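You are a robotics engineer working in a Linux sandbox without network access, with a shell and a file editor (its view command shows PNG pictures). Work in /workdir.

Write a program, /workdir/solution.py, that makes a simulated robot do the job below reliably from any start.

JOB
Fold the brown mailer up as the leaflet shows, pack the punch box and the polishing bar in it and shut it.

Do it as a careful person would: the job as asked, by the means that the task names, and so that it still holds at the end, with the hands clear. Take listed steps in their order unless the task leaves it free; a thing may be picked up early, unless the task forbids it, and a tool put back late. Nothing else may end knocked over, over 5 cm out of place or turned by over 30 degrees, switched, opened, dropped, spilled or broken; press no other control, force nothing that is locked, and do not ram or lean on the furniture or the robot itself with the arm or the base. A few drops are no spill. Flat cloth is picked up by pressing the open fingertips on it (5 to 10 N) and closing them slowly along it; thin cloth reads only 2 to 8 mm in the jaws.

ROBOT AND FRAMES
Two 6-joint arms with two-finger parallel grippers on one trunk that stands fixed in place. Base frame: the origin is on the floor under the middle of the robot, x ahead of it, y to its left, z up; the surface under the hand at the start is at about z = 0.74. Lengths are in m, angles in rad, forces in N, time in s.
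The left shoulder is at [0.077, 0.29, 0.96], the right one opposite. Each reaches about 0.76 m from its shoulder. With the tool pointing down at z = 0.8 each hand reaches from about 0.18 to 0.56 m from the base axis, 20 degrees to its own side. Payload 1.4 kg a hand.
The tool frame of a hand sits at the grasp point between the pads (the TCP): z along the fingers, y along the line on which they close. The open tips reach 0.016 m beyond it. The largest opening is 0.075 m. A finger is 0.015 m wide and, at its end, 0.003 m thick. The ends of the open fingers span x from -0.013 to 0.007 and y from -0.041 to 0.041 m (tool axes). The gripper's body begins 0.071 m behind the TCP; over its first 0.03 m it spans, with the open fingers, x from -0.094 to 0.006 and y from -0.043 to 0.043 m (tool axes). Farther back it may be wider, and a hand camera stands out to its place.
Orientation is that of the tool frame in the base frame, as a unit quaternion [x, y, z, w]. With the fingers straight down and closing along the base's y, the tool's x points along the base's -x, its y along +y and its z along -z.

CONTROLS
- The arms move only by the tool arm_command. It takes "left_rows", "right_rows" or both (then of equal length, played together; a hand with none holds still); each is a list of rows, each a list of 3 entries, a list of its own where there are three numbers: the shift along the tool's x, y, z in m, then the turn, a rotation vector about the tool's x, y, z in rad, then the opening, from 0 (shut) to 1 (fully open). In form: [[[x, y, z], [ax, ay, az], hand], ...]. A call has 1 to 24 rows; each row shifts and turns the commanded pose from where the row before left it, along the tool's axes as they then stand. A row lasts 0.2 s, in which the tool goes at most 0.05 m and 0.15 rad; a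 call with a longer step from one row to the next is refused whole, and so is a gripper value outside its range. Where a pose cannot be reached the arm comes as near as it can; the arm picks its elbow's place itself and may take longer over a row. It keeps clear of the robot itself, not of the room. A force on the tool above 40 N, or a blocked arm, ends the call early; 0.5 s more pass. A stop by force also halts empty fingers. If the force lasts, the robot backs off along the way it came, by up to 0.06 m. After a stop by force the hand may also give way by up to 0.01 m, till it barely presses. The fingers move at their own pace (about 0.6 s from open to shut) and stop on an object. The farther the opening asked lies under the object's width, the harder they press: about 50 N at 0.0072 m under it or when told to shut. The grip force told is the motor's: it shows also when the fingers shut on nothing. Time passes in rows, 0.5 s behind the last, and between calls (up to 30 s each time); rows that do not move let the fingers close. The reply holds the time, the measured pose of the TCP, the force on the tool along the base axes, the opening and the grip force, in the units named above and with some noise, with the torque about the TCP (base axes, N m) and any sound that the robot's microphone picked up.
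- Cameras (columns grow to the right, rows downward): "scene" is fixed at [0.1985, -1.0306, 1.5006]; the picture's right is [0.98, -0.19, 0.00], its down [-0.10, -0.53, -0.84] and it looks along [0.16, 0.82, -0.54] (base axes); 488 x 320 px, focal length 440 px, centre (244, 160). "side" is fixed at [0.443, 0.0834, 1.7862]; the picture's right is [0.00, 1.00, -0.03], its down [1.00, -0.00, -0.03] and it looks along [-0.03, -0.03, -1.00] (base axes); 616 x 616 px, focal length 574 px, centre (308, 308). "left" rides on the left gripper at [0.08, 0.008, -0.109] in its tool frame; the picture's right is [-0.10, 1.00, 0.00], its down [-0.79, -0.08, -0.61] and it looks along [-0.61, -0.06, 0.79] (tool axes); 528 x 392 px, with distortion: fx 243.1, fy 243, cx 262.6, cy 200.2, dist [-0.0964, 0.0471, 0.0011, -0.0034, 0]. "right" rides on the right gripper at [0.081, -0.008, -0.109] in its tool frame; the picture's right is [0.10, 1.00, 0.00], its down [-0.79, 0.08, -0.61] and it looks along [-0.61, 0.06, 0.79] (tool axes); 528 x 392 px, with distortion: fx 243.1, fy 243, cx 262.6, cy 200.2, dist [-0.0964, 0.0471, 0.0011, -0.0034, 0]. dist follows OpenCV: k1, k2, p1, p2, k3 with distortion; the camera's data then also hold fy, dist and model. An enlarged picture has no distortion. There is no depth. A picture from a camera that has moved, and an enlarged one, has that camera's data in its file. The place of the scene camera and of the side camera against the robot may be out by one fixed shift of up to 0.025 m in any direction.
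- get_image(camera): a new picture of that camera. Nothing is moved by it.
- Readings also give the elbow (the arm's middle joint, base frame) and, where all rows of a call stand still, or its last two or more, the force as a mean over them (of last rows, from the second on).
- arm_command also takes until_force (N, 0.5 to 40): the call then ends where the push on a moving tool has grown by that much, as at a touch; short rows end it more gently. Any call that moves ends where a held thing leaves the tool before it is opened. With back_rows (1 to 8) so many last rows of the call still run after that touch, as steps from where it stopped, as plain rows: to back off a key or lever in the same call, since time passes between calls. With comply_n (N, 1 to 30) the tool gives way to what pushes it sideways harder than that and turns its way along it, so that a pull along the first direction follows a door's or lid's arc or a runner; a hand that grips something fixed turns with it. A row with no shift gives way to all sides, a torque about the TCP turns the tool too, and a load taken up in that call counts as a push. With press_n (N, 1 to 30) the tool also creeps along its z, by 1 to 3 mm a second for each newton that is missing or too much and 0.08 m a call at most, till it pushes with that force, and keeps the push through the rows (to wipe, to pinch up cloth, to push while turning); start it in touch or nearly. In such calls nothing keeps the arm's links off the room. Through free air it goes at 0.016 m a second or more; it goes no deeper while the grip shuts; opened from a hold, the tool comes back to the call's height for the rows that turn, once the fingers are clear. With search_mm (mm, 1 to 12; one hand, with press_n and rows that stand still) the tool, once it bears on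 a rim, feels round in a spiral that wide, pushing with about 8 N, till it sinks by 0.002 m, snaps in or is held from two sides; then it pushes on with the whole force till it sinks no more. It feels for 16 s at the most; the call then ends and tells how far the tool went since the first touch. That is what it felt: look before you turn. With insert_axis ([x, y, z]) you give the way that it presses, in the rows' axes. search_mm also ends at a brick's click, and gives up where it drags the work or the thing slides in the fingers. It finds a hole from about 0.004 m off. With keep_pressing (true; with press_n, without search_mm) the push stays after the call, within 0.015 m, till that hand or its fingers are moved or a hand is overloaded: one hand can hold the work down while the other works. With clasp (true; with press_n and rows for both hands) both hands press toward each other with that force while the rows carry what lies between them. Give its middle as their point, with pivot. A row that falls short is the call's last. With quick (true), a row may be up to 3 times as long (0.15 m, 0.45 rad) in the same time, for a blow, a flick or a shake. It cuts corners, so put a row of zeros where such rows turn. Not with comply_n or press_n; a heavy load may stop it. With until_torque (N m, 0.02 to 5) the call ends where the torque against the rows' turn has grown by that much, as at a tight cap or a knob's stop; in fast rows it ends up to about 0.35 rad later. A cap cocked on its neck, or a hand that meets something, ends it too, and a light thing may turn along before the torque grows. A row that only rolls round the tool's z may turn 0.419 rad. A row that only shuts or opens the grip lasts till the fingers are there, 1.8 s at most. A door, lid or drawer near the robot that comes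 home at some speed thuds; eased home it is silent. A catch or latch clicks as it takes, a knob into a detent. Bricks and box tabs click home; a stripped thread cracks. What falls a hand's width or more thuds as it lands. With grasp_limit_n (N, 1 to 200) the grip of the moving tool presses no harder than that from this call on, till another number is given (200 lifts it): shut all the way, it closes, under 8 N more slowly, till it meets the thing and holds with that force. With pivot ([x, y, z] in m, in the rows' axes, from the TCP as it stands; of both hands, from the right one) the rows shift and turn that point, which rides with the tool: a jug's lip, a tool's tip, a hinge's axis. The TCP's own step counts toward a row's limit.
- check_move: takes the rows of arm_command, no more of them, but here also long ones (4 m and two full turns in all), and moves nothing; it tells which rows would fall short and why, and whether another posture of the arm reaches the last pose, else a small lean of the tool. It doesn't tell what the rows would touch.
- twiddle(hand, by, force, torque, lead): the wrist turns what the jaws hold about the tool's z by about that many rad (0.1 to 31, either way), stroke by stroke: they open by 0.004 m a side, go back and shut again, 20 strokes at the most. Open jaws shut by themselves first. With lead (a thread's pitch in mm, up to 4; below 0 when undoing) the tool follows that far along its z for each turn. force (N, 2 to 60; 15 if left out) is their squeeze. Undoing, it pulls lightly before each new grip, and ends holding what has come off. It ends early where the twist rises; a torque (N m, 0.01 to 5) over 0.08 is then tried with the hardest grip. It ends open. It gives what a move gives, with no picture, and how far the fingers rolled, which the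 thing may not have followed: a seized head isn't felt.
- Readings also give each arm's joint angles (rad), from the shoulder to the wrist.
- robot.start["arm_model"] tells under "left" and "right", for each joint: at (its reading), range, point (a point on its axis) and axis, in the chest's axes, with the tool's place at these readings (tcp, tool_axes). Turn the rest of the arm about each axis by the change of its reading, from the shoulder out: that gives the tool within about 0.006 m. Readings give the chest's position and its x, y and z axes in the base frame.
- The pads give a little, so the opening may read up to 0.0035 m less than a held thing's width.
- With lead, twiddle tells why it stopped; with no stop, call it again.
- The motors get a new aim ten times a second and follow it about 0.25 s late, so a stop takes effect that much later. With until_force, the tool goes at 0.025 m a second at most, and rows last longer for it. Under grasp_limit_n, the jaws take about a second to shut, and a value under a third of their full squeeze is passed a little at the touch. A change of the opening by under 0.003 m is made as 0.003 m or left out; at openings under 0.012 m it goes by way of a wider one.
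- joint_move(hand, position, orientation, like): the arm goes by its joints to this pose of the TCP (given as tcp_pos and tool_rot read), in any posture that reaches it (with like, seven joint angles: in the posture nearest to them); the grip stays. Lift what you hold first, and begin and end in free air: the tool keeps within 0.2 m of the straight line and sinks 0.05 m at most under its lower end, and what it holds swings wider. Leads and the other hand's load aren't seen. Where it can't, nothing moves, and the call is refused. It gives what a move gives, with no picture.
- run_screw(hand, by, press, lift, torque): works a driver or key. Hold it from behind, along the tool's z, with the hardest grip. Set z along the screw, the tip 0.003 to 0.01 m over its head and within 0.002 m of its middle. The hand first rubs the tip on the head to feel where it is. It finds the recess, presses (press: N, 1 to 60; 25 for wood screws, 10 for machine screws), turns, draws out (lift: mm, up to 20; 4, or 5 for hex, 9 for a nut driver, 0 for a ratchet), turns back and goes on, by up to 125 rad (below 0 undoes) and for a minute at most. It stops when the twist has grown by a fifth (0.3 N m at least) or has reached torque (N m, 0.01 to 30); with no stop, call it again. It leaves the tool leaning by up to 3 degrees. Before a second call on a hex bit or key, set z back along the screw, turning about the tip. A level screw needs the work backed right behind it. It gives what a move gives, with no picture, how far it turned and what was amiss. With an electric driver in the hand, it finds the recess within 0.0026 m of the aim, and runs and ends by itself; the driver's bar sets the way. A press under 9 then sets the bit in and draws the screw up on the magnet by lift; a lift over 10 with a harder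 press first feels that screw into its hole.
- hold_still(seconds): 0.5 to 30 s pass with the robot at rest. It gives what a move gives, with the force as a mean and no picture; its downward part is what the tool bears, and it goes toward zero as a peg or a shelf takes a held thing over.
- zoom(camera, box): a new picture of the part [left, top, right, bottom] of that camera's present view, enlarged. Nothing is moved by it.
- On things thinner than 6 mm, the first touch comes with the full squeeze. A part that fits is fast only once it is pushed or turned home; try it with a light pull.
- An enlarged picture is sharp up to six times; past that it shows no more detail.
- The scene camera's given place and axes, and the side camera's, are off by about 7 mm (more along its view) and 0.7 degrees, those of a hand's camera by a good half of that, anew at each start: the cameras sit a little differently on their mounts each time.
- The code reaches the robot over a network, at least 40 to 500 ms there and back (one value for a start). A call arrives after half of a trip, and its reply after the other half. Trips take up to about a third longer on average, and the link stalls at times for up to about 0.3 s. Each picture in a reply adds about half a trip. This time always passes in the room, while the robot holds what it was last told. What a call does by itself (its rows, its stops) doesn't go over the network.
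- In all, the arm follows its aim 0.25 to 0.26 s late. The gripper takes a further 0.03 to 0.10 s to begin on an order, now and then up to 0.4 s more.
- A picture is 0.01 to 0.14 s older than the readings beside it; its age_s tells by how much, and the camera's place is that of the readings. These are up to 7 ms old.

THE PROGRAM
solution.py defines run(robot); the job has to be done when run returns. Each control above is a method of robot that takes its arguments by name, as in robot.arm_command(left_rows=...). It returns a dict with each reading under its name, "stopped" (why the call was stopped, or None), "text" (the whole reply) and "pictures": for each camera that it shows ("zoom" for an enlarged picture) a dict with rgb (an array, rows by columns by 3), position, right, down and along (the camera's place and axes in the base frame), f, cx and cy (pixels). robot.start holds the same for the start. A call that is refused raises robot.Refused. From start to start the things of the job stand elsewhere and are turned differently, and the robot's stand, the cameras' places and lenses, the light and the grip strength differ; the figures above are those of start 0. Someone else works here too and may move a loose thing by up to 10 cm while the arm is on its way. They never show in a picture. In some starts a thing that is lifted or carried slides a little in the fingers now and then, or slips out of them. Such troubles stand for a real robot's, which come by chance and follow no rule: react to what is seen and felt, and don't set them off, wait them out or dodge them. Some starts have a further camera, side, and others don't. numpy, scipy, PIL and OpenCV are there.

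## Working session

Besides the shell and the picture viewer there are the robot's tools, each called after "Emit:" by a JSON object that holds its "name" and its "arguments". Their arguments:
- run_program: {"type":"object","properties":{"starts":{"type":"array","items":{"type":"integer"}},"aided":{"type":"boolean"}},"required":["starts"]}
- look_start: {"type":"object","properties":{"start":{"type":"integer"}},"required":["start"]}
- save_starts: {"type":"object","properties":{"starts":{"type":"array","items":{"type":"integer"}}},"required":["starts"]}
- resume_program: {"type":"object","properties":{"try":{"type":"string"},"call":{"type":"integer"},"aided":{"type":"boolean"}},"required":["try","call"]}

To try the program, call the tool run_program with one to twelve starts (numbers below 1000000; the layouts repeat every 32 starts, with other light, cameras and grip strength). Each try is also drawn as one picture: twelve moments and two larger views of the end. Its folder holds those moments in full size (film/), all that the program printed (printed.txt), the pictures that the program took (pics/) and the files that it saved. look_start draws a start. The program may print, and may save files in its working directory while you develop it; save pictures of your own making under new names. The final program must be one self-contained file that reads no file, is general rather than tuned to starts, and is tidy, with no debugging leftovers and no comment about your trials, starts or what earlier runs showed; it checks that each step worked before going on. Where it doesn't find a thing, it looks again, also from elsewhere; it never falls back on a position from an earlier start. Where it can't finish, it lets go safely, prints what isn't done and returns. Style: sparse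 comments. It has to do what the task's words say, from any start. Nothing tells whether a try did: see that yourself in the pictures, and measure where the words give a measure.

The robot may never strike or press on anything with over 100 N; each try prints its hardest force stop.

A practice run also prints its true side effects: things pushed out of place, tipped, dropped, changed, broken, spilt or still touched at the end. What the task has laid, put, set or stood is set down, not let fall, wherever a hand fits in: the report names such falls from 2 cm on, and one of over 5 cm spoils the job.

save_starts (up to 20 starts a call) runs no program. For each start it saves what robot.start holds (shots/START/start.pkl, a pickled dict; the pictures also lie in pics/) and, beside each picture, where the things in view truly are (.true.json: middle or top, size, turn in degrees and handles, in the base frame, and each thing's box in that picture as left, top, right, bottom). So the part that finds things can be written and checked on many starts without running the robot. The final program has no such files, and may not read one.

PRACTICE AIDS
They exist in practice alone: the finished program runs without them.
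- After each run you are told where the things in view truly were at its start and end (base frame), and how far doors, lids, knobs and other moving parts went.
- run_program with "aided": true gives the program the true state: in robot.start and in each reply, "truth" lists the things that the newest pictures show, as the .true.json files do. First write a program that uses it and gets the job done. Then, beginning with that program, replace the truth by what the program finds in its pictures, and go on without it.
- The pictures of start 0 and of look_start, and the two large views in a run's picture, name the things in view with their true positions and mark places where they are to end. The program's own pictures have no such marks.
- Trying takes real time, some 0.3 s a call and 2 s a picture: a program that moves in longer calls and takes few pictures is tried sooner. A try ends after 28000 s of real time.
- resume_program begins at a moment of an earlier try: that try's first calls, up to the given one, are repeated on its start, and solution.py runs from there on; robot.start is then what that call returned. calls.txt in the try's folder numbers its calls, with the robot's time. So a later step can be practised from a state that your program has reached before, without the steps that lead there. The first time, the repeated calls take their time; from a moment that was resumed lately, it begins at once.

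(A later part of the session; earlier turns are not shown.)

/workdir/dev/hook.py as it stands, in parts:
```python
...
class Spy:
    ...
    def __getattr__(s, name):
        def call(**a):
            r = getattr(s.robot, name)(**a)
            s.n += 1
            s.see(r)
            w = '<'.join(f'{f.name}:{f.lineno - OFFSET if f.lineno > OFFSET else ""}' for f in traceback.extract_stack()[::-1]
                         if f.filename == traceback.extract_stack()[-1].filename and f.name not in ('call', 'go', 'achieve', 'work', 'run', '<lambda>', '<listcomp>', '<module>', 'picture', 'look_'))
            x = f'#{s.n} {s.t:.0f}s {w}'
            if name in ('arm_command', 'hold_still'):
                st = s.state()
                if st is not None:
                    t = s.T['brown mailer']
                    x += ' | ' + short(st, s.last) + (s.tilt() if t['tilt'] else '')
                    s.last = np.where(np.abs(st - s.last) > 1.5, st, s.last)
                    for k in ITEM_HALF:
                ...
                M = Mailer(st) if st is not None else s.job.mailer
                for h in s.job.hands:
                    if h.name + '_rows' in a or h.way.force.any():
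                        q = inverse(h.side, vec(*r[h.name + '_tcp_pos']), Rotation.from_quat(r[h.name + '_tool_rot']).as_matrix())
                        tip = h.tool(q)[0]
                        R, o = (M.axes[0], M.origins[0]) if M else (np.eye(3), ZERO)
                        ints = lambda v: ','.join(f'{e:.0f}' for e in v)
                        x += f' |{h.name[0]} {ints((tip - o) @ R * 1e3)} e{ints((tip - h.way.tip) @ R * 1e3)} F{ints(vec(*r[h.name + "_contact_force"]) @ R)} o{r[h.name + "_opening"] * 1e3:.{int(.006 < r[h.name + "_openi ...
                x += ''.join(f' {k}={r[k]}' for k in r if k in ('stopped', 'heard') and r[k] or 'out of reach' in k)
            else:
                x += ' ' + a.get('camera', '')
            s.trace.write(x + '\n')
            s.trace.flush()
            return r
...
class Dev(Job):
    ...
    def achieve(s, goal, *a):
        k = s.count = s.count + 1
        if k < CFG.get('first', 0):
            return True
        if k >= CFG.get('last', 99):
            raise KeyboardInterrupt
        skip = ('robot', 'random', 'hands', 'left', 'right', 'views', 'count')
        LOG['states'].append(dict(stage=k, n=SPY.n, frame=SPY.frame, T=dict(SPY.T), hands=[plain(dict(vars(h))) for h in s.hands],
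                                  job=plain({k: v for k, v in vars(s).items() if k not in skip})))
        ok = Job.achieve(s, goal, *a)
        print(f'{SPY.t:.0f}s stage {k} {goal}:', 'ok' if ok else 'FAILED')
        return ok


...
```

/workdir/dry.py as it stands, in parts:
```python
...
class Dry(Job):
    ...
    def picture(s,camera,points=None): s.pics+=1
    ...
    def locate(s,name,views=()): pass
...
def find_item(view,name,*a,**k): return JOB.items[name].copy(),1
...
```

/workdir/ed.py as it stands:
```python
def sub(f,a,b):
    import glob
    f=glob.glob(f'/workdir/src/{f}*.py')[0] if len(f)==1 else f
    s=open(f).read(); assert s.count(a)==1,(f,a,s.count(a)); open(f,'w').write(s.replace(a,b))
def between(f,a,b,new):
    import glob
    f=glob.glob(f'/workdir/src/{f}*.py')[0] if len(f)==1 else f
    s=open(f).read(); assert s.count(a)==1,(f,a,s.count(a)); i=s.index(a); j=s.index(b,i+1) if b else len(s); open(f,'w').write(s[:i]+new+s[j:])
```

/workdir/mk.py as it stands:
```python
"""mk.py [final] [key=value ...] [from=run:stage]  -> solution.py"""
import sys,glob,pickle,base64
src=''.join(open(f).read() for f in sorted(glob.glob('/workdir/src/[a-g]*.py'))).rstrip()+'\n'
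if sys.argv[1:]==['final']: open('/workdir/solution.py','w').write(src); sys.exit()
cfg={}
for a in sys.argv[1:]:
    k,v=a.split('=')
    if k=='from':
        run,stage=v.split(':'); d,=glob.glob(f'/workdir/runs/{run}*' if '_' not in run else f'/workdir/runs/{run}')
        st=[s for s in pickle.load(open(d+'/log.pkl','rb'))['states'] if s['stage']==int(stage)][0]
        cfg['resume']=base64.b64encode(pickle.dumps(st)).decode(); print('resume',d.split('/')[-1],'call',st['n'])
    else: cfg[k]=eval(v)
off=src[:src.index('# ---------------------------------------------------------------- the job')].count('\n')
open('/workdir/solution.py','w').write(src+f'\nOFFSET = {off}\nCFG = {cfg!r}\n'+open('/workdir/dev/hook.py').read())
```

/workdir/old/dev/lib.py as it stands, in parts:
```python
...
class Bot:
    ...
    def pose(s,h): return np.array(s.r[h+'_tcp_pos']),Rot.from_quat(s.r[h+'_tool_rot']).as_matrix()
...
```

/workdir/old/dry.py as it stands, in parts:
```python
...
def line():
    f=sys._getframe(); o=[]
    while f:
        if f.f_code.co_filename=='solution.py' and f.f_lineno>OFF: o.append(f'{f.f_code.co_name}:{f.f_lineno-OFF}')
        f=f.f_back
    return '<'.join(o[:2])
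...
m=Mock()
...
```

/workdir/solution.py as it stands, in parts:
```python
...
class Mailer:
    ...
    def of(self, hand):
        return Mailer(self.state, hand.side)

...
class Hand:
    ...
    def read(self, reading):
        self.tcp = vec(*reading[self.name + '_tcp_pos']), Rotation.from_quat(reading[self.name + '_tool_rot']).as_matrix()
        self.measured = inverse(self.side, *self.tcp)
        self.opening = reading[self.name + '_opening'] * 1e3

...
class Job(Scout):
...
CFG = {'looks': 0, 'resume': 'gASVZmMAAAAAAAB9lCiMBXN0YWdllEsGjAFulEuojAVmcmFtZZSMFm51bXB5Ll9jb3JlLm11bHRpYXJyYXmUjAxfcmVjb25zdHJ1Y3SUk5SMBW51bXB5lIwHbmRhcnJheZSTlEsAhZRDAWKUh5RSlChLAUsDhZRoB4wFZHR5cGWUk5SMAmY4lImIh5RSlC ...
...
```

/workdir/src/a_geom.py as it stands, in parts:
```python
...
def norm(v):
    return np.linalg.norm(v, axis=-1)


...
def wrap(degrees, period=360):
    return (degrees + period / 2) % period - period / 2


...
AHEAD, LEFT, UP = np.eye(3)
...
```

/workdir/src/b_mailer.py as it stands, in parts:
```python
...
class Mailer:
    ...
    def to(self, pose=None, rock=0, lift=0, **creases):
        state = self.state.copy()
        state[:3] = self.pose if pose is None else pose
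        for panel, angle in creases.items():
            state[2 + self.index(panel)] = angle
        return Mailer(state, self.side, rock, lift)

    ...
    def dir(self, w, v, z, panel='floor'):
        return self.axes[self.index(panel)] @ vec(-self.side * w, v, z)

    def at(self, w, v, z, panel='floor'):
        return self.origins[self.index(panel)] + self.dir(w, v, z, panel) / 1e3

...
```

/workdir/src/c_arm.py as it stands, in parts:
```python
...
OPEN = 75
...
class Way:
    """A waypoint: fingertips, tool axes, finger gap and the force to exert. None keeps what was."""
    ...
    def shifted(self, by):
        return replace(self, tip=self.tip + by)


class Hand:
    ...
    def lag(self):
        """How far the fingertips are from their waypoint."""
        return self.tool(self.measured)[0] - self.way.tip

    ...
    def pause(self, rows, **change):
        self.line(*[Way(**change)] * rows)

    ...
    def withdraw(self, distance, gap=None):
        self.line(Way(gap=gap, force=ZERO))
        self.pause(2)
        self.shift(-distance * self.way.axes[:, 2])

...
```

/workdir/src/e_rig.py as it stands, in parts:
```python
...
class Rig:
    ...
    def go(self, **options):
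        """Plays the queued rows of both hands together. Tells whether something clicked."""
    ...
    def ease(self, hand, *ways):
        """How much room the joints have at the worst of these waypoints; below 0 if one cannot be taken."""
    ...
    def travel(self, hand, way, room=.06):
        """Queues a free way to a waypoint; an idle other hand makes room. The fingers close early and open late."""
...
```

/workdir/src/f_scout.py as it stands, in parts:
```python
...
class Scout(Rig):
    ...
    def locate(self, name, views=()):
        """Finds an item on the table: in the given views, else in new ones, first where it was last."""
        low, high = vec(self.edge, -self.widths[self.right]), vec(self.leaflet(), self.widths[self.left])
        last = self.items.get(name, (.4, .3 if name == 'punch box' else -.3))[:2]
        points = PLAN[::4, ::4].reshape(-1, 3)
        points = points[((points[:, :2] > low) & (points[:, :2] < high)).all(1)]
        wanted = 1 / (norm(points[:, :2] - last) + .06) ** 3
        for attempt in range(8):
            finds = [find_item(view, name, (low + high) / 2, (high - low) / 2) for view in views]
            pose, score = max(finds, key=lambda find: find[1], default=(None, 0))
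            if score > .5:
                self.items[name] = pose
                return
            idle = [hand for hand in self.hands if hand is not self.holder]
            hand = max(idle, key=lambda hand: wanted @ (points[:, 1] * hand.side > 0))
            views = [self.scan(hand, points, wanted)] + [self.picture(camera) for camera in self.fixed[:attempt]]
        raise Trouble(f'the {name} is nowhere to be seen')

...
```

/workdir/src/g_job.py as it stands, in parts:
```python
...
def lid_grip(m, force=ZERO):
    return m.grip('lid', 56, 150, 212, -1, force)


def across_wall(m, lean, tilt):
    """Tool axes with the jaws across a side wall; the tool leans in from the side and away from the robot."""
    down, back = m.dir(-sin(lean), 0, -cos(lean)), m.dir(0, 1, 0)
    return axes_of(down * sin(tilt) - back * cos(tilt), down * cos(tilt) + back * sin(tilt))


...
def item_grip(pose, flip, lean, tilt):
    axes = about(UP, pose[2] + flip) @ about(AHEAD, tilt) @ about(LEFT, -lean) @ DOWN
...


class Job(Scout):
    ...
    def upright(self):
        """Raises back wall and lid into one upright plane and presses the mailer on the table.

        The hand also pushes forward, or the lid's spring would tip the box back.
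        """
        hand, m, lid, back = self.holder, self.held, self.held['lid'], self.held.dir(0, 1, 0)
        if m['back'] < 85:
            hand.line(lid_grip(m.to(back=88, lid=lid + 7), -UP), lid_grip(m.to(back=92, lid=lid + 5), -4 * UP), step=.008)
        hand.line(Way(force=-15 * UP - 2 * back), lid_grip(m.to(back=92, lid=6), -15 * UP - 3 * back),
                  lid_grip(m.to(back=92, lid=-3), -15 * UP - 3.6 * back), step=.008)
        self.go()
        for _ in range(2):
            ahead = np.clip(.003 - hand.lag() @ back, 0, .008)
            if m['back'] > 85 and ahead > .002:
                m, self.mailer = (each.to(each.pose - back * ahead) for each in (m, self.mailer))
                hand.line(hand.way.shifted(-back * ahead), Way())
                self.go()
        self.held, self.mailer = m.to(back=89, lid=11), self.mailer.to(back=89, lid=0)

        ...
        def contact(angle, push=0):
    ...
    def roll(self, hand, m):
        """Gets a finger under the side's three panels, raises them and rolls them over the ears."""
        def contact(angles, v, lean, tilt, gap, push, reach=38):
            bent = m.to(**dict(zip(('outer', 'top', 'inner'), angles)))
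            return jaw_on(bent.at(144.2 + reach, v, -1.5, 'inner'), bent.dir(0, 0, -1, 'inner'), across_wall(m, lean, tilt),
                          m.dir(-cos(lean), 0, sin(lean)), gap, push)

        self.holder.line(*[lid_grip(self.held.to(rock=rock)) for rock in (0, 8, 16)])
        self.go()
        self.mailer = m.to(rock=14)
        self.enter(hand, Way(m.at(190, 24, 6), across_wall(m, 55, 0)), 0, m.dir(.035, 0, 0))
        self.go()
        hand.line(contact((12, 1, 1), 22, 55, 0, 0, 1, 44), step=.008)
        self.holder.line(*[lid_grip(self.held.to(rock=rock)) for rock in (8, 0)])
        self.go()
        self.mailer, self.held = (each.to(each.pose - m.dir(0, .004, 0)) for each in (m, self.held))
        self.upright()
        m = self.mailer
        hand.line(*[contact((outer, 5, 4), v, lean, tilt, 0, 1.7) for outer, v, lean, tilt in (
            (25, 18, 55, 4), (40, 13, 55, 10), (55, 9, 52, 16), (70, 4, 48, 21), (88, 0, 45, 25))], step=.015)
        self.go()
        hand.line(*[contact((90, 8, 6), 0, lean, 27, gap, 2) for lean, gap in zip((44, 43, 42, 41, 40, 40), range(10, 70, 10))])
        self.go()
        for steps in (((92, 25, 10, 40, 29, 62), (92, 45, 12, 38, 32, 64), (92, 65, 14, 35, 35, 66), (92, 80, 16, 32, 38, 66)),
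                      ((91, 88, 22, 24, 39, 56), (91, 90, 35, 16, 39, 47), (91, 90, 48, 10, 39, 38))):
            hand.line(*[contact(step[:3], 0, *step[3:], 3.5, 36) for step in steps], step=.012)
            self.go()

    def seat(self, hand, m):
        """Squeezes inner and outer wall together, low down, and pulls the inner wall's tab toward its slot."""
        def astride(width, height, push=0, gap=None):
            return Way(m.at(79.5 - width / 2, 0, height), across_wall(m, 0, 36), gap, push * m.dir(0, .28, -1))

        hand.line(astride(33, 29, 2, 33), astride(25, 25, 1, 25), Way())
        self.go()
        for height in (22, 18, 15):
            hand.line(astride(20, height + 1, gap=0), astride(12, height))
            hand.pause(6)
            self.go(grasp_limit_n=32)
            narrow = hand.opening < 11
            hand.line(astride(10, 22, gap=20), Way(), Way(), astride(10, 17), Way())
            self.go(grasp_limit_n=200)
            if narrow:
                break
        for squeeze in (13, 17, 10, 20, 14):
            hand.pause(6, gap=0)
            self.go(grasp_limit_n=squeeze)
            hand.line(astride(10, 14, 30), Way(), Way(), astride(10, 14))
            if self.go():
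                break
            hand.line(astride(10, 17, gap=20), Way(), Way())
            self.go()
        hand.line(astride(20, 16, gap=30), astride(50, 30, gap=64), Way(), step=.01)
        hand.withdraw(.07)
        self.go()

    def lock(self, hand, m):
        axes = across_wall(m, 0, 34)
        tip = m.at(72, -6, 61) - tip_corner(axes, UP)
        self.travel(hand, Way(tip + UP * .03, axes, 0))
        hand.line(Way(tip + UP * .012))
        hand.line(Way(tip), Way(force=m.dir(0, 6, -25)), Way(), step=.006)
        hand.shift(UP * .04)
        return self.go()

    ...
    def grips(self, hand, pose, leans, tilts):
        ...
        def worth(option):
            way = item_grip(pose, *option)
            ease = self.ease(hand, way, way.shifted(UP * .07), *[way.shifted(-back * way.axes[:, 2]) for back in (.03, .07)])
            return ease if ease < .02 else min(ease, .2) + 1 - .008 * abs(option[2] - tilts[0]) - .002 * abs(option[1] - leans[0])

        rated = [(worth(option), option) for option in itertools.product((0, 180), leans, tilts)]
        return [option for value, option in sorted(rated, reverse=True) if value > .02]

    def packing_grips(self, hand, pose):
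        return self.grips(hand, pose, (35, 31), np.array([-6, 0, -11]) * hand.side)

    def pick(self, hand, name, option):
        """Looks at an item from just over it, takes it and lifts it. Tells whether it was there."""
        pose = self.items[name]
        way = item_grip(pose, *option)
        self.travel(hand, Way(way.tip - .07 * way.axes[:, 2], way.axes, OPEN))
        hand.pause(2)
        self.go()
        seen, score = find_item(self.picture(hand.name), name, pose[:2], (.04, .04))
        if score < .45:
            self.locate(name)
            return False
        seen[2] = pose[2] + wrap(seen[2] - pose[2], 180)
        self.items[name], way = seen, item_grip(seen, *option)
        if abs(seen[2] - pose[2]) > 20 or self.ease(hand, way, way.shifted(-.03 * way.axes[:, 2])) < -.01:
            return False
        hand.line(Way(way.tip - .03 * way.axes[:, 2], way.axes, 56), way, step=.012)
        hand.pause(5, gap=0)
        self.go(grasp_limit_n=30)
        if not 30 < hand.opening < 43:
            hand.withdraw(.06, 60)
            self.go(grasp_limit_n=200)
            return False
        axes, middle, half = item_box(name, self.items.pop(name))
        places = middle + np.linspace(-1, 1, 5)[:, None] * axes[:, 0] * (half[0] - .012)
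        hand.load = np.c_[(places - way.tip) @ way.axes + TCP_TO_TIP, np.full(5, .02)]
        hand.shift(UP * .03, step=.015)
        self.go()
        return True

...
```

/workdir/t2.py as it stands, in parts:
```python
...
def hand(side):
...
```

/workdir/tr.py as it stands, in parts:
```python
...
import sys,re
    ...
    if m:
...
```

View /workdir/pics/a.png

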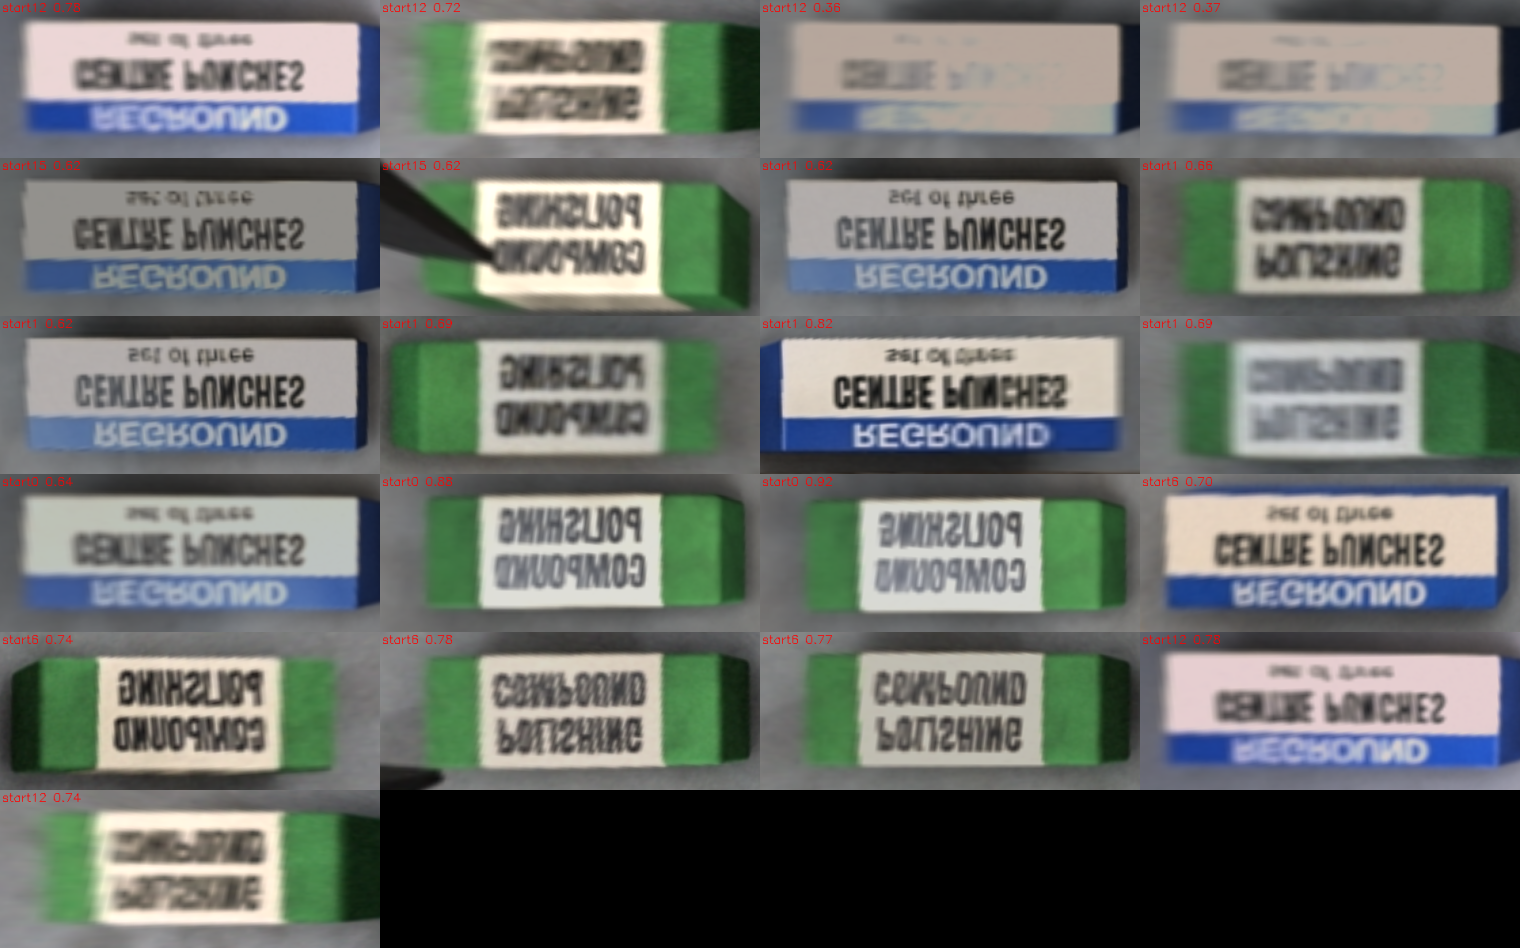

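```bash
cd /workdir && cat > t.py <<'E'
from ed import *
between('g',"    def seat(self, hand, m):","    def lock(self, hand, m):",'''    def seat(self, hand, m):
        """Squeezes inner and outer wall together, then strokes down them till the tab clicks into its slot."""
        def astride(width, height, push=0, gap=None):
            return Way(m.at(79.5 - width / 2, 0, height), across_wall(m, 0, 36), gap, push * m.dir(0, .28, -1))

        hand.line(astride(33, 29, 2, 33), astride(25, 25, 1, 25), Way())
        self.go()
        for height in (22, 18, 15):
            hand.line(astride(20, height + 1, gap=0), astride(12, height))
            hand.pause(6)
            self.go(grasp_limit_n=32)
            if hand.opening < 11:
                break
            hand.line(astride(10, 22, gap=20), Way(), Way())
            self.go()
        for squeeze in (17, 18, 16, 20, 14, 17):
            hand.line(astride(10, 22, gap=20), Way(), Way(), astride(10, 17), Way())
            self.go(grasp_limit_n=200)
            hand.pause(6, gap=0)
            self.go(grasp_limit_n=squeeze)
            hand.line(astride(10, 14, 31), Way(), Way(), astride(10, 14))
            if self.go():
                break
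        hand.line(astride(20, 16, gap=30), astride(50, 30, gap=70), Way(), step=.01)
        hand.withdraw(.07)
        self.go(grasp_limit_n=200)

''')
between('g',"        hand.line(*[contact((90, 8, 6), 0, lean, 27, gap, 2)","    def seat(self",'''        hand.line(*[contact((90, 8, 6), 0, lean, 27, gap, 2, reach)
                    for lean, gap, reach in zip((44, 43, 42, 41, 40, 40), range(10, 70, 10), range(36, 18, -3))])
        self.go()
        for top, lean, tilt in (25, 40, 29), (45, 38, 32), (65, 35, 35), (82, 33, 38), (98, 32, 38):
            way = contact((92, top, 10), 0, lean, tilt, 64, 3.5, 21)
            hand.line(replace(way, force=way.force if top < 70 else -3.5 * UP), step=.012)
        hand.pause(10)
        self.go()
        hand.line(*[contact((91, 90, inner), 0, lean, 39, gap, 3.5, reach)
                    for inner, lean, gap, reach in ((16, 30, 62, 29), (24, 24, 56, 35), (35, 16, 47, 36), (48, 10, 38, 36))], step=.012)
        self.go()

''')
between('g',"        hand.line(Way(force=-15 * UP - 2 * back)","        self.held, self.mailer = m.to(back=89, lid=11)",'''        hand.line(Way(force=-15 * UP - 2.5 * back), lid_grip(m.to(back=92, lid=6), -15 * UP - 3.6 * back),
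                  lid_grip(m.to(back=92, lid=-3), -15 * UP - (4.6 if m['back'] < 85 else 3.6) * back), step=.008)
        self.go()
        for _ in range(2):
            ahead = np.clip(.003 - hand.lag() @ back, 0, .008)
            if m['back'] > 85 and ahead > .002:
                m, self.mailer = (each.to(each.pose - back * ahead) for each in (m, self.mailer))
                hand.line(hand.way.shifted(-back * ahead), Way())
            elif m['back'] < 85 and not ahead:
                hand.pause(3, force=hand.way.force - .9 * back)
            self.go()
''')
between('g',"        way = item_grip(pose, *option)\n        self.travel(hand, Way(way.tip - .07","        hand.line(Way(way.tip - .03",'''        way = item_grip(pose, *option)
        over = Way(way.tip - .07 * way.axes[:, 2], way.axes, OPEN)
        self.travel(hand, over)
        hand.pause(2)
        self.go()
        seen, score = find_item(self.picture(hand.name), name, pose[:2], (.04, .04))
        if score < .3:
            seen = self.locate(name)
            self.travel(hand, over)
        seen[2] = pose[2] + wrap(seen[2] - pose[2], 180)
        self.items[name], way = seen, item_grip(seen, *option)
        if (norm(seen[:2] - pose[:2]) > .03 or abs(seen[2] - pose[2]) > 20
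                or self.ease(hand, way, way.shifted(-.03 * way.axes[:, 2])) < -.01):
            return False
''')
sub('f',"""            if score > .5:
                self.items[name] = pose
                return
""","""            if score > .5 - .03 * attempt:
                self.items[name] = pose
                return pose
""")
E
python3 t.py; Q=1 python3 dry.py 1 | tail -3; python3 mk.py looks=0 from=065_start1:6 last=8
```

```text
1 0.25 ok 252 calls 750 s 100 pics cpu 12
    park pun -1000->[  0.27   0.34 -90.  ] 41
    park pol -20->[ 0.55 -0.37  0.  ] 35
resume 065_start1 call 168
```

Emit:
{"name": "resume_program", "arguments": {"try": "065_start1", "call": 168, "aided": true}}

```text
start 1: the program ran to its end; ended at 804 s after 168 calls; force stops 1, the hardest at 40 N; side effects: none; picture: runs/067_start1/film.png
truly, at the start (base frame, m): brown mailer middle [0.453, -0.016, 0.741], turned 11.0 degrees; punch box middle [0.335, 0.335, 0.748], turned -161.0 degrees; brown mailer inside top [0.452, -0.013, 0.743], turned 11.0 degrees; polishing bar middle [0.556, -0.209, 0.748], turned -111.0 degrees; brown mailer tuck flap middle [0.41, 0.203, 0.741], turned to -0.0 degrees (shut 90.0, open 0.0); brown mailer left lid wing middle [0.337, 0.116, 0.741], turned to 0.0 degrees (shut 90.0, open 0.0); brown mailer lid middle [0.424, 0.133, 0.741], turned to -0.0 degrees (shut 90.0, open 0.0); brown mailer left back ear middle [0.345, 0.039, 0.741], turned to 0.0 degrees (shut 90.0, open 0.0); brown mailer back wall middle [0.438, 0.059, 0.741], turned to -0.0 degrees (shut 90.0, open 0.0); brown mailer right lid wing middle [0.51, 0.15, 0.741], turned to 0.0 degrees (shut 90.0, open 0.0); brown mailer right back ear middle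 [0.532, 0.076, 0.741], turned to 0.0 degrees (shut 90.0, open 0.0); brown mailer left outer wall middle [0.347, -0.037, 0.741], turned to -0.0 degrees (shut 90.0, open 0.0); brown mailer left wall top middle [0.315, -0.044, 0.741], turned to -0.0 degrees (shut 90.0, open 0.0); brown mailer left inner wall middle [0.283, -0.05, 0.741], turned to -0.0 degrees (shut 90.0, open 0.0); brown mailer right outer wall middle [0.559, 0.004, 0.741], turned to -0.0 degrees (shut 90.0, open 0.0); white tray middle [0.45, -0.56, 0.752], turned -90.0 degrees
truly, at the end (base frame, m): brown mailer middle [0.411, -0.004, 0.741], turned -78.0 degrees; punch box middle [0.276, 0.329, 0.748], turned 90.0 degrees; brown mailer inside top [0.415, -0.003, 0.743], turned -78.0 degrees; polishing bar middle [0.546, -0.364, 0.748], turned 180.0 degrees; brown mailer right inner wall middle [0.44, -0.135, 0.787], turned to 54.5 degrees (shut 90.0, open 0.0); brown mailer left inner wall middle [0.374, 0.165, 0.742], turned to -0.0 degrees (shut 90.0, open 0.0); brown mailer left lid wing middle [0.464, 0.098, 0.843], turned to 0.9 degrees (shut 90.0, open 0.0); brown mailer right wall top middle [0.44, -0.139, 0.756], turned to 35.2 degrees (shut 90.0, open 0.0); brown mailer left wall top middle [0.381, 0.134, 0.742], turned to 0.0 degrees (shut 90.0, open 0.0); brown mailer right front ear middle [0.396, -0.088, 0.773], turned to 77.8 degrees (shut 90.0, open 0.0); brown mailer right lid wing middle [0.502, -0.074, 0.843], turned to -1.0 degrees (shut 90.0, open 0.0); brown mailer right outer wall middle [0.434, -0.108, 0.748], turned to 11.8 degrees (shut 90.0, open 0.0); brown mailer left front ear middle [0.364, 0.061, 0.773], turned to 94.2 degrees (shut 90.0, open 0.0); brown mailer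 left outer wall middle [0.388, 0.102, 0.742], turned to 0.1 degrees (shut 90.0, open 0.0); brown mailer left back ear middle [0.429, 0.078, 0.774], turned to 87.5 degrees (shut 90.0, open 0.0); brown mailer right back ear middle [0.461, -0.069, 0.774], turned to 90.2 degrees (shut 90.0, open 0.0)
truly, parts that move: brown mailer tuck flap turns from 90 (shut) to 0 (open) degrees: -0 at the start, -0.7 to -0 on the way, -0.6 at the end; brown mailer left lid wing turns from 90 (shut) to 0 (open) degrees: 0 at the start, -0.6 to 2.3 on the way, 0.9 at the end; brown mailer lid turns from 90 (shut) to 0 (open) degrees: -0 at the start, -8.4 to 17.4 on the way, 0.4 at the end; brown mailer left back ear turns from 90 (shut) to 0 (open) degrees: 0 at the start, 0 to 87.9 on the way, 87.5 at the end; brown mailer back wall turns from 90 (shut) to 0 (open) degrees: -0 at the start, -0 to 93.1 on the way, 75.1 at the end; brown mailer right lid wing turns from 90 (shut) to 0 (open) degrees: 0 at the start, -7.3 to 0.1 on the way, -1 at the end; brown mailer right back ear turns from 90 (shut) to 0 (open) degrees: 0 at the start, 0 to 94 on the way, 90.2 at the end; brown mailer left outer wall turns from 90 (shut) to 0 (open) degrees: -0 at the start, -0 to 0.9 on the way, 0.1 at the end
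#282 lock the right side wall: stopped in row 14 (right hand): the force on the tool passed its limit at 40 N (the readings are from after the stop); the commanded pose is now the measured one
#333 794s stage 6 lock the right side wall: FAILED
#333 not done: lock the right side wall, lock the left side wall, pack the punch box, pack the polishing bar, fold the right wing, fold the tuck flap, fold the left wing, shut the lid
```

```bash
cd /workdir && python3 tr.py 067_start1 179 232 | cut -c1-190
```

```text
179 roll:356<fold_side:334 437,0,-86.7 back=69 oR=9 tR=5 iR=4 |l -57,74,97 e0,-2,-1 F-1,-7,1 o2 |r 190,28,22 e1,1,1 F1,2,-1 o0
180 upright:124<roll:358 435,1,-85.9 back=93 lid=-4 |l -56,41,96 e-1,-6,-6 F0,-1,13 o2 |r 191,27,22 e1,1,1 F2,2,-2 o0
181 roll:362<fold_side:334 435,1,-86.1 oR=82 tR=9 iR=9 wR=-5 |l -56,41,96 e-1,-6,-6 F-1,0,13 o2 |r 83,8,104 e-1,1,0 F1,7,-1 o0
182 roll:365<fold_side:334 435,1,-86.1 oR=88 tR=12 iR=11 wR=-7 |l -56,42,96 e-1,-6,-6 F-1,1,13 o2 |r 97,6,74 e-7,-1,6 F0,-1,2 o60
183 roll:370<fold_side:334 434,1,-86.0 lid=-2 oR=90 tR=68 iR=43 wR=-1 |l -56,43,96 e-2,-5,-6 F-1,1,12 o2 |r 81,9,41 e0,2,2 F1,-2,5 o64
184 roll:373<fold_side:334 434,1,-86.0 back=91 feR=90 tR=83 iR=68 |l -56,43,96 e-2,-5,-6 F0,1,14 o2 |r 77,9,32 e8,2,-2 F1,-1,4 o38
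185 seat:381<fold_side:339 434,1,-86.0 iR=75 |l -56,43,96 e-2,-5,-6 F0,0,14 o2 |r 69,8,28 e-1,6,3 F3,-3,4 o25
186 seat:385<fold_side:339 434,1,-86.0 tR=69 iR=111 |l -56,43,96 e-2,-5,-6 F0,1,14 o2 |r 77,9,28 e0,7,6 F-1,0,5 o8.6/29N
187 seat:392<fold_side:339 434,1,-86.0 iR=98 |l -56,43,96 e-2,-5,-6 F0,2,13 o2 |r 74,8,22 e-4,6,5 F-4,5,0 o20
188 seat:394<fold_side:339 434,1,-86.0 iR=111 |l -56,43,96 e-2,-5,-6 F0,1,14 o2 |r 76,7,21 e-1,5,4 F0,-1,2 o8.6/31N
189 seat:396<fold_side:339 434,1,-85.9 |l -56,43,96 e-2,-5,-6 F0,1,14 o2 |r 78,8,21 e0,6,7 F0,-2,6 o8.6/31N
190 seat:392<fold_side:339 434,1,-85.9 tR=67 iR=100 |l -56,43,96 e-2,-5,-6 F0,2,14 o2 |r 74,8,20 e-4,6,3 F1,1,1 o20
191 seat:394<fold_side:339 434,1,-86.0 tR=69 iR=111 |l -56,43,96 e-2,-5,-6 F0,0,15 o2 |r 77,8,19 e0,6,2 F-1,0,2 o8.6/35N
192 seat:396<fold_side:339 434,1,-85.8 |l -57,43,96 e-2,-5,-6 F0,0,14 o2 |r 76,7,19 e-1,6,5 F-2,0,4 o8.6/34N
193 seat:392<fold_side:339 434,1,-85.9 tR=67 iR=102 |l -57,43,96 e-2,-5,-6 F0,0,14 o2 |r 74,6,20 e-3,4,3 F-4,3,-1 o20
194 seat:394<fold_side:339 434,1,-85.9 tR=69 iR=111 |l -57,43,96 e-2,-5,-6 F-1,1,13 o2 |r 77,5,19 e0,4,2 F0,-2,2 o9.1/15N
195 seat:396<fold_side:339 434,1,-85.9 |l -56,43,96 e-1,-5,-6 F0,1,13 o2 |r 77,7,12 e0,5,-2 F1,-1,0 o9.1/15N
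196 seat:392<fold_side:339 434,1,-85.9 tR=67 iR=105 |l -56,43,96 e-1,-6,-6 F0,1,14 o2 |r 76,4,19 e-1,2,2 F0,-1,2 o20
197 seat:394<fold_side:339 434,1,-85.9 tR=69 iR=111 |l -56,43,96 e-1,-6,-6 F0,2,14 o2 |r 76,4,18 e-1,2,1 F-2,0,1 o8.6/30N
198 seat:396<fold_side:339 434,1,-85.9 |l -56,43,96 e-1,-6,-6 F0,2,14 o2 |r 75,4,18 e-2,2,4 F4,-7,6 o8.6/30N
199 seat:392<fold_side:339 434,1,-85.9 iR=102 |l -56,43,96 e-1,-6,-6 F0,2,14 o2 |r 74,5,19 e-3,4,2 F-1,-1,2 o20
200 seat:394<fold_side:339 433,1,-85.8 iR=111 |l -56,43,96 e-1,-6,-6 F0,2,14 o2 |r 77,6,18 e0,3,1 F0,0,2 o8.6/30N
201 seat:396<fold_side:339 433,1,-85.7 |l -56,44,96 e-1,-6,-6 F0,2,14 o2 |r 76,6,18 e-1,3,4 F-2,3,4 o8.6/30N
202 seat:392<fold_side:339 433,1,-85.8 iR=103 |l -56,44,96 e-1,-6,-6 F-1,1,14 o2 |r 74,5,18 e-3,3,1 F1,-2,2 o20
203 seat:394<fold_side:339 433,1,-85.8 iR=111 |l -56,43,96 e-1,-6,-6 F0,2,15 o2 |r 76,5,17 e-1,2,0 F0,0,2 o8.6/30N
204 seat:396<fold_side:339 433,1,-85.7 |l -56,44,96 e-2,-6,-6 F0,1,15 o2 |r 75,4,17 e-1,2,3 F4,-4,8 o8.6/29N
205 seat:400<fold_side:339 431,1,-86.7 back=93 lid=-5 feR=87 oR=52 tR=43 iR=66 |l -56,43,96 e-1,-8,-7 F0,2,15 o2 |r 57,-36,85 e-1,0,-2 F-3,4,-1 o70
206 lock:409<fold_side:340 431,1,-86.1 feR=95 |l -56,43,96 e-1,-8,-7 F-1,2,14 o2 |r 74,5,104 e-1,0,-1 F-2,1,-2 o0
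look 431,1,-86.3 back=93 lid=-5 oR=52 tR=44 iR=66 (0.0s)
213 carry:111<hold_lid:104 436,0,-86.3 back=88 lid=11 |l -55,41,102 e1,-4,0 F-1,-2,1 o2
214 roll:350<fold_side:334 432,0,-87.1 back=90 tilt14(u0,v14) |l -55,14,121 e1,-2,-1 F2,7,-2 o2
215 roll:353<fold_side:334 433,0,-86.9 tilt14(u0,v14) |r 191,35,5 e1,0,-1 F5,10,-3 o0
216 roll:356<fold_side:334 439,-2,-86.2 tilt1(u0,v1) |l -57,41,103 e0,-1,1 F-1,-5,0 o2 |r 183,25,23 e-3,-1,3 F0,0,0 o0
217 upright:124<roll:358 437,-1,-86.1 back=93 lid=-3 |l -57,41,96 e0,-4,-7 F-1,-3,13 o2 |r 183,26,24 e-3,-1,3 F1,1,-1 o0
218 upright:132<roll:358 437,-1,-86.1 lid=-1 |l -57,39,96 e1,1,-6 F0,6,12 o2 |r 183,26,24 e-3,-1,3 F0,0,0 o0
219 roll:362<fold_side:334 437,-1,-86.1 |l -57,39,96 e1,1,-6 F1,5,12 o2 |r 74,-6,103 e-6,-4,-1 F1,4,-2 o0
220 roll:365<fold_side:334 437,-1,-86.1 feR=92 oR=30 tR=54 iR=76 |l -57,39,96 e1,1,-6 F1,5,13 o2 |r 91,-5,70 e-8,-4,2 F0,0,3 o60
221 roll:370<fold_side:334 436,-1,-86.1 oR=-0 tR=73 iR=110 |l -56,40,96 e1,1,-6 F0,4,12 o2 |r 85,-8,29 e7,-6,-10 F1,0,3 o64
222 roll:373<fold_side:334 436,-1,-86.1 tR=68 iR=104 |l -56,40,96 e1,1,-6 F1,4,12 o2 |r 82,-10,21 e18,-8,-13 F1,-1,2 o38
223 seat:381<fold_side:339 436,-1,-86.2 oR=14 tR=70 |l -56,40,96 e1,1,-6 F0,5,12 o2 |r 71,-9,21 e4,-2,-4 F1,-2,3 o25
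224 seat:385<fold_side:339 436,-1,-86.1 tR=45 iR=66 |l -56,40,96 e0,1,-6 F1,5,12 o2 |r 76,-8,19 e2,-1,-3 F-2,0,1 o2
225 seat:392<fold_side:339 436,-1,-86.1 |l -56,40,96 e0,1,-6 F1,5,12 o2 |r 76,-7,15 e1,0,-2 F2,-5,1 o20
226 seat:394<fold_side:339 436,-1,-86.1 |l -56,40,96 e0,1,-6 F1,3,12 o2 |r 76,-8,14 e2,-1,-3 F-1,1,2 o3
227 seat:396<fold_side:339 436,-1,-86.1 front=85 feR=90 |l -56,39,96 e0,0,-6 F0,4,12 o2 |r 77,-6,11 e2,1,-3 F-4,6,0 o3
228 seat:392<fold_side:339 435,-1,-86.2 front=80 |l -56,40,96 e0,0,-6 F0,4,12 o2 |r 74,-3,17 e-1,2,0 F0,-1,1 o20
229 seat:394<fold_side:339 434,-1,-86.2 |l -56,40,96 e0,0,-6 F1,4,14 o2 |r 76,-5,15 e1,0,-2 F0,0,1 o3
230 seat:396<fold_side:339 434,-1,-86.1 front=87 |l -56,40,96 e0,-1,-6 F1,4,12 o2 |r 75,-3,9 e1,2,-5 F-1,1,0 o3
231 seat:392<fold_side:339 433,-1,-86.7 front=80 tR=42 iR=64 |l -56,40,96 e0,-1,-6 F1,2,13 o2 |r 75,-3,15 e1,1,-2 F1,-2,1 o20
232 seat:394<fold_side:339 433,-1,-86.7 |l -56,40,96 e0,-1,-6 F1,4,12 o2 |r 75,-3,15 e1,0,-2 F0,0,1 o2
```

```bash
cd /workdir && cat > t.py <<'E'
from ed import *
between('g',"        for squeeze in (17, 18, 16, 20, 14, 17):","        hand.line(astride(20, 16, gap=30), astride(50, 30, gap=70)",'''        for gap in (9.2, 9.6, 8.8, 9.9, 8.3, 9.2):
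            hand.line(astride(10, 22, gap=20), Way(), Way(), astride(10, 20), Way())
            self.go(grasp_limit_n=200)
            hand.pause(5, gap=gap)
            self.go()
            hand.line(astride(10, 14, 20), Way(), Way(), astride(10, 14))
            if self.go():
                break
''')
sub('g',"        hand.withdraw(.07)\n        self.go(grasp_limit_n=200)\n","        hand.withdraw(.07)\n        self.go()\n")
between('g',"        hand.line(Way(force=-15 * UP - 2.5 * back)","        self.held, self.mailer = m.to(back=89, lid=11)",'''        hand.line(Way(force=-14 * UP - 2 * back), lid_grip(m.to(back=92, lid=6), -14 * UP - 3 * back),
                  lid_grip(m.to(back=92, lid=-3), -14 * UP - 3.4 * back), step=.008)
        self.go()
        for _ in range(4):
            behind = hand.lag() @ back
            if m['back'] > 85 and behind < .001:
                shift = back * max(behind - .003, -.008)
                m, self.mailer = (each.to(each.pose + shift) for each in (m, self.mailer))
                hand.line(hand.way.shifted(shift), Way())
            elif m['back'] < 85 and abs(behind) > .0025:
                hand.pause(3, force=hand.way.force - .55 * np.sign(behind) * back)
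            self.go()
''')
sub('dev/hook.py',"                x += ''.join(f' {k}={r[k]}' for k in r","""                if w.startswith(('seat', 'lock')) and st is not None:
                    M = M.of(next(h for h in s.job.hands if h is not s.job.holder))
                    tab = (M.at(204.4, 0, 0, 'inner') - M.origins[0]) @ M.axes[0] * 1e3
                    x += f" tab{abs(tab[0]):.2f},{tab[2]:.2f} o{M['outer']:.1f} t{M['top']:.1f} b{M['back']:.1f}"
                x += ''.join(f' {k}={r[k]}' for k in r""")
E
python3 t.py; python3 mk.py looks=0 from=065_start1:6 last=8; sed -i 's/        for _ in range(4):\n            try/X/' solution.py; python3 - <<'E'
s=open('/workdir/dev/hook.py').read()
s=s.replace("        ok = Job.achieve(s, goal, *a)\n","""        tries = iter(range(CFG.get('tries', 9)))

        def act():
            if next(tries, None) is None:
                raise KeyboardInterrupt
            a[0]()

        ok = Job.achieve(s, goal, act, *a[1:])
""").replace("'look_'))","'look_', 'act'))")
open('/workdir/dev/hook.py','w').write(s)
E
python3 mk.py looks=0 from=065_start1:6 last=8 tries=1
```

```text
resume 065_start1 call 168
resume 065_start1 call 168
```

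Emit:
{"name": "resume_program", "arguments": {"try": "065_start1", "call": 168, "aided": true}}

```text
start 1: the program ran to its end; ended at 556 s after 87 calls; force stops 0; side effects: mailer lid is still touched; mailer right dust is still touched; picture: runs/068_start1/film.png
truly, at the start (base frame, m): brown mailer middle [0.453, -0.016, 0.741], turned 11.0 degrees; punch box middle [0.335, 0.335, 0.748], turned -161.0 degrees; brown mailer inside top [0.452, -0.013, 0.743], turned 11.0 degrees; polishing bar middle [0.556, -0.209, 0.748], turned -111.0 degrees; brown mailer tuck flap middle [0.41, 0.203, 0.741], turned to -0.0 degrees (shut 90.0, open 0.0); brown mailer left lid wing middle [0.337, 0.116, 0.741], turned to 0.0 degrees (shut 90.0, open 0.0); brown mailer lid middle [0.424, 0.133, 0.741], turned to -0.0 degrees (shut 90.0, open 0.0); brown mailer left back ear middle [0.345, 0.039, 0.741], turned to 0.0 degrees (shut 90.0, open 0.0); brown mailer back wall middle [0.438, 0.059, 0.741], turned to -0.0 degrees (shut 90.0, open 0.0); brown mailer right lid wing middle [0.51, 0.15, 0.741], turned to 0.0 degrees (shut 90.0, open 0.0); brown mailer right back ear middle [0.532, 0.076, 0.741], turned to 0.0 degrees (shut 90.0, open 0.0); brown mailer left outer wall middle [0.347, -0.037, 0.741], turned to -0.0 degrees (shut 90.0, open 0.0); brown mailer left wall top middle [0.315, -0.044, 0.741], turned to -0.0 degrees (shut 90.0, open 0.0); brown mailer left inner wall middle [0.283, -0.05, 0.741], turned to -0.0 degrees (shut 90.0, open 0.0); brown mailer right outer wall middle [0.559, 0.004, 0.741], turned to -0.0 degrees (shut 90.0, open 0.0); white tray middle [0.45, -0.56, 0.752], turned -90.0 degrees
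truly, at the end (base frame, m): brown mailer middle [0.438, -0.002, 0.742], turned -94.0 degrees; punch box middle [0.276, 0.329, 0.748], turned 90.0 degrees; brown mailer inside top [0.442, -0.002, 0.743], turned -94.0 degrees; polishing bar middle [0.546, -0.364, 0.748], turned 180.0 degrees; brown mailer right lid wing middle [0.477, -0.093, 0.846], turned to 1.1 degrees (shut 90.0, open 0.0); brown mailer right wall top middle [0.433, -0.077, 0.801], turned to 86.0 degrees (shut 90.0, open 0.0); brown mailer lid middle [0.483, -0.005, 0.846], turned to -0.4 degrees (shut 90.0, open 0.0); brown mailer right back ear middle [0.459, -0.078, 0.769], turned to 89.4 degrees (shut 90.0, open 0.0); brown mailer right inner wall middle [0.433, -0.073, 0.772], turned to 93.3 degrees (shut 90.0, open 0.0); brown mailer right outer wall middle [0.433, -0.08, 0.771], turned to 89.5 degrees (shut 90.0, open 0.0); brown mailer tuck flap middle [0.482, -0.005, 0.918], turned to -0.6 degrees (shut 90.0, open 0.0); brown mailer back wall middle [0.485, -0.005, 0.771], turned to 91.3 degrees (shut 90.0, open 0.0); brown mailer right front ear middle [0.406, -0.075, 0.77], turned to 89.4 degrees (shut 90.0, open 0.0); brown mailer front wall middle [0.39, 0.001, 0.771], turned to 89.4 degrees (shut 90.0, open 0.0); brown mailer left lid wing middle [0.489, 0.083, 0.846], turned to -1.0 degrees (shut 90.0, open 0.0); brown mailer left wall top middle [0.443, 0.073, 0.8], turned to 94.8 degrees (shut 90.0, open 0.0)
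truly, parts that move: brown mailer tuck flap turns from 90 (shut) to 0 (open) degrees: -0 at the start, -0.7 to -0 on the way, -0.6 at the end; brown mailer left lid wing turns from 90 (shut) to 0 (open) degrees: 0 at the start, -1.1 to 0.7 on the way, -1 at the end; brown mailer lid turns from 90 (shut) to 0 (open) degrees: -0 at the start, -1.5 to 17.5 on the way, -0.4 at the end; brown mailer left back ear turns from 90 (shut) to 0 (open) degrees: 0 at the start, 0 to 90.2 on the way, 89.4 at the end; brown mailer back wall turns from 90 (shut) to 0 (open) degrees: -0 at the start, -0 to 91.3 on the way, 91.3 at the end; brown mailer right lid wing turns from 90 (shut) to 0 (open) degrees: 0 at the start, 0 to 1.8 on the way, 1.1 at the end; brown mailer right back ear turns from 90 (shut) to 0 (open) degrees: 0 at the start, 0 to 90.7 on the way, 89.4 at the end; brown mailer left outer wall turns from 90 (shut) to 0 (open) degrees: -0 at the start, -0 to 90.5 on the way, 89.6 at the end
#212 473s stage 6 lock the right side wall: ok
#255 555s stage 7 lock the left side wall: ok
```

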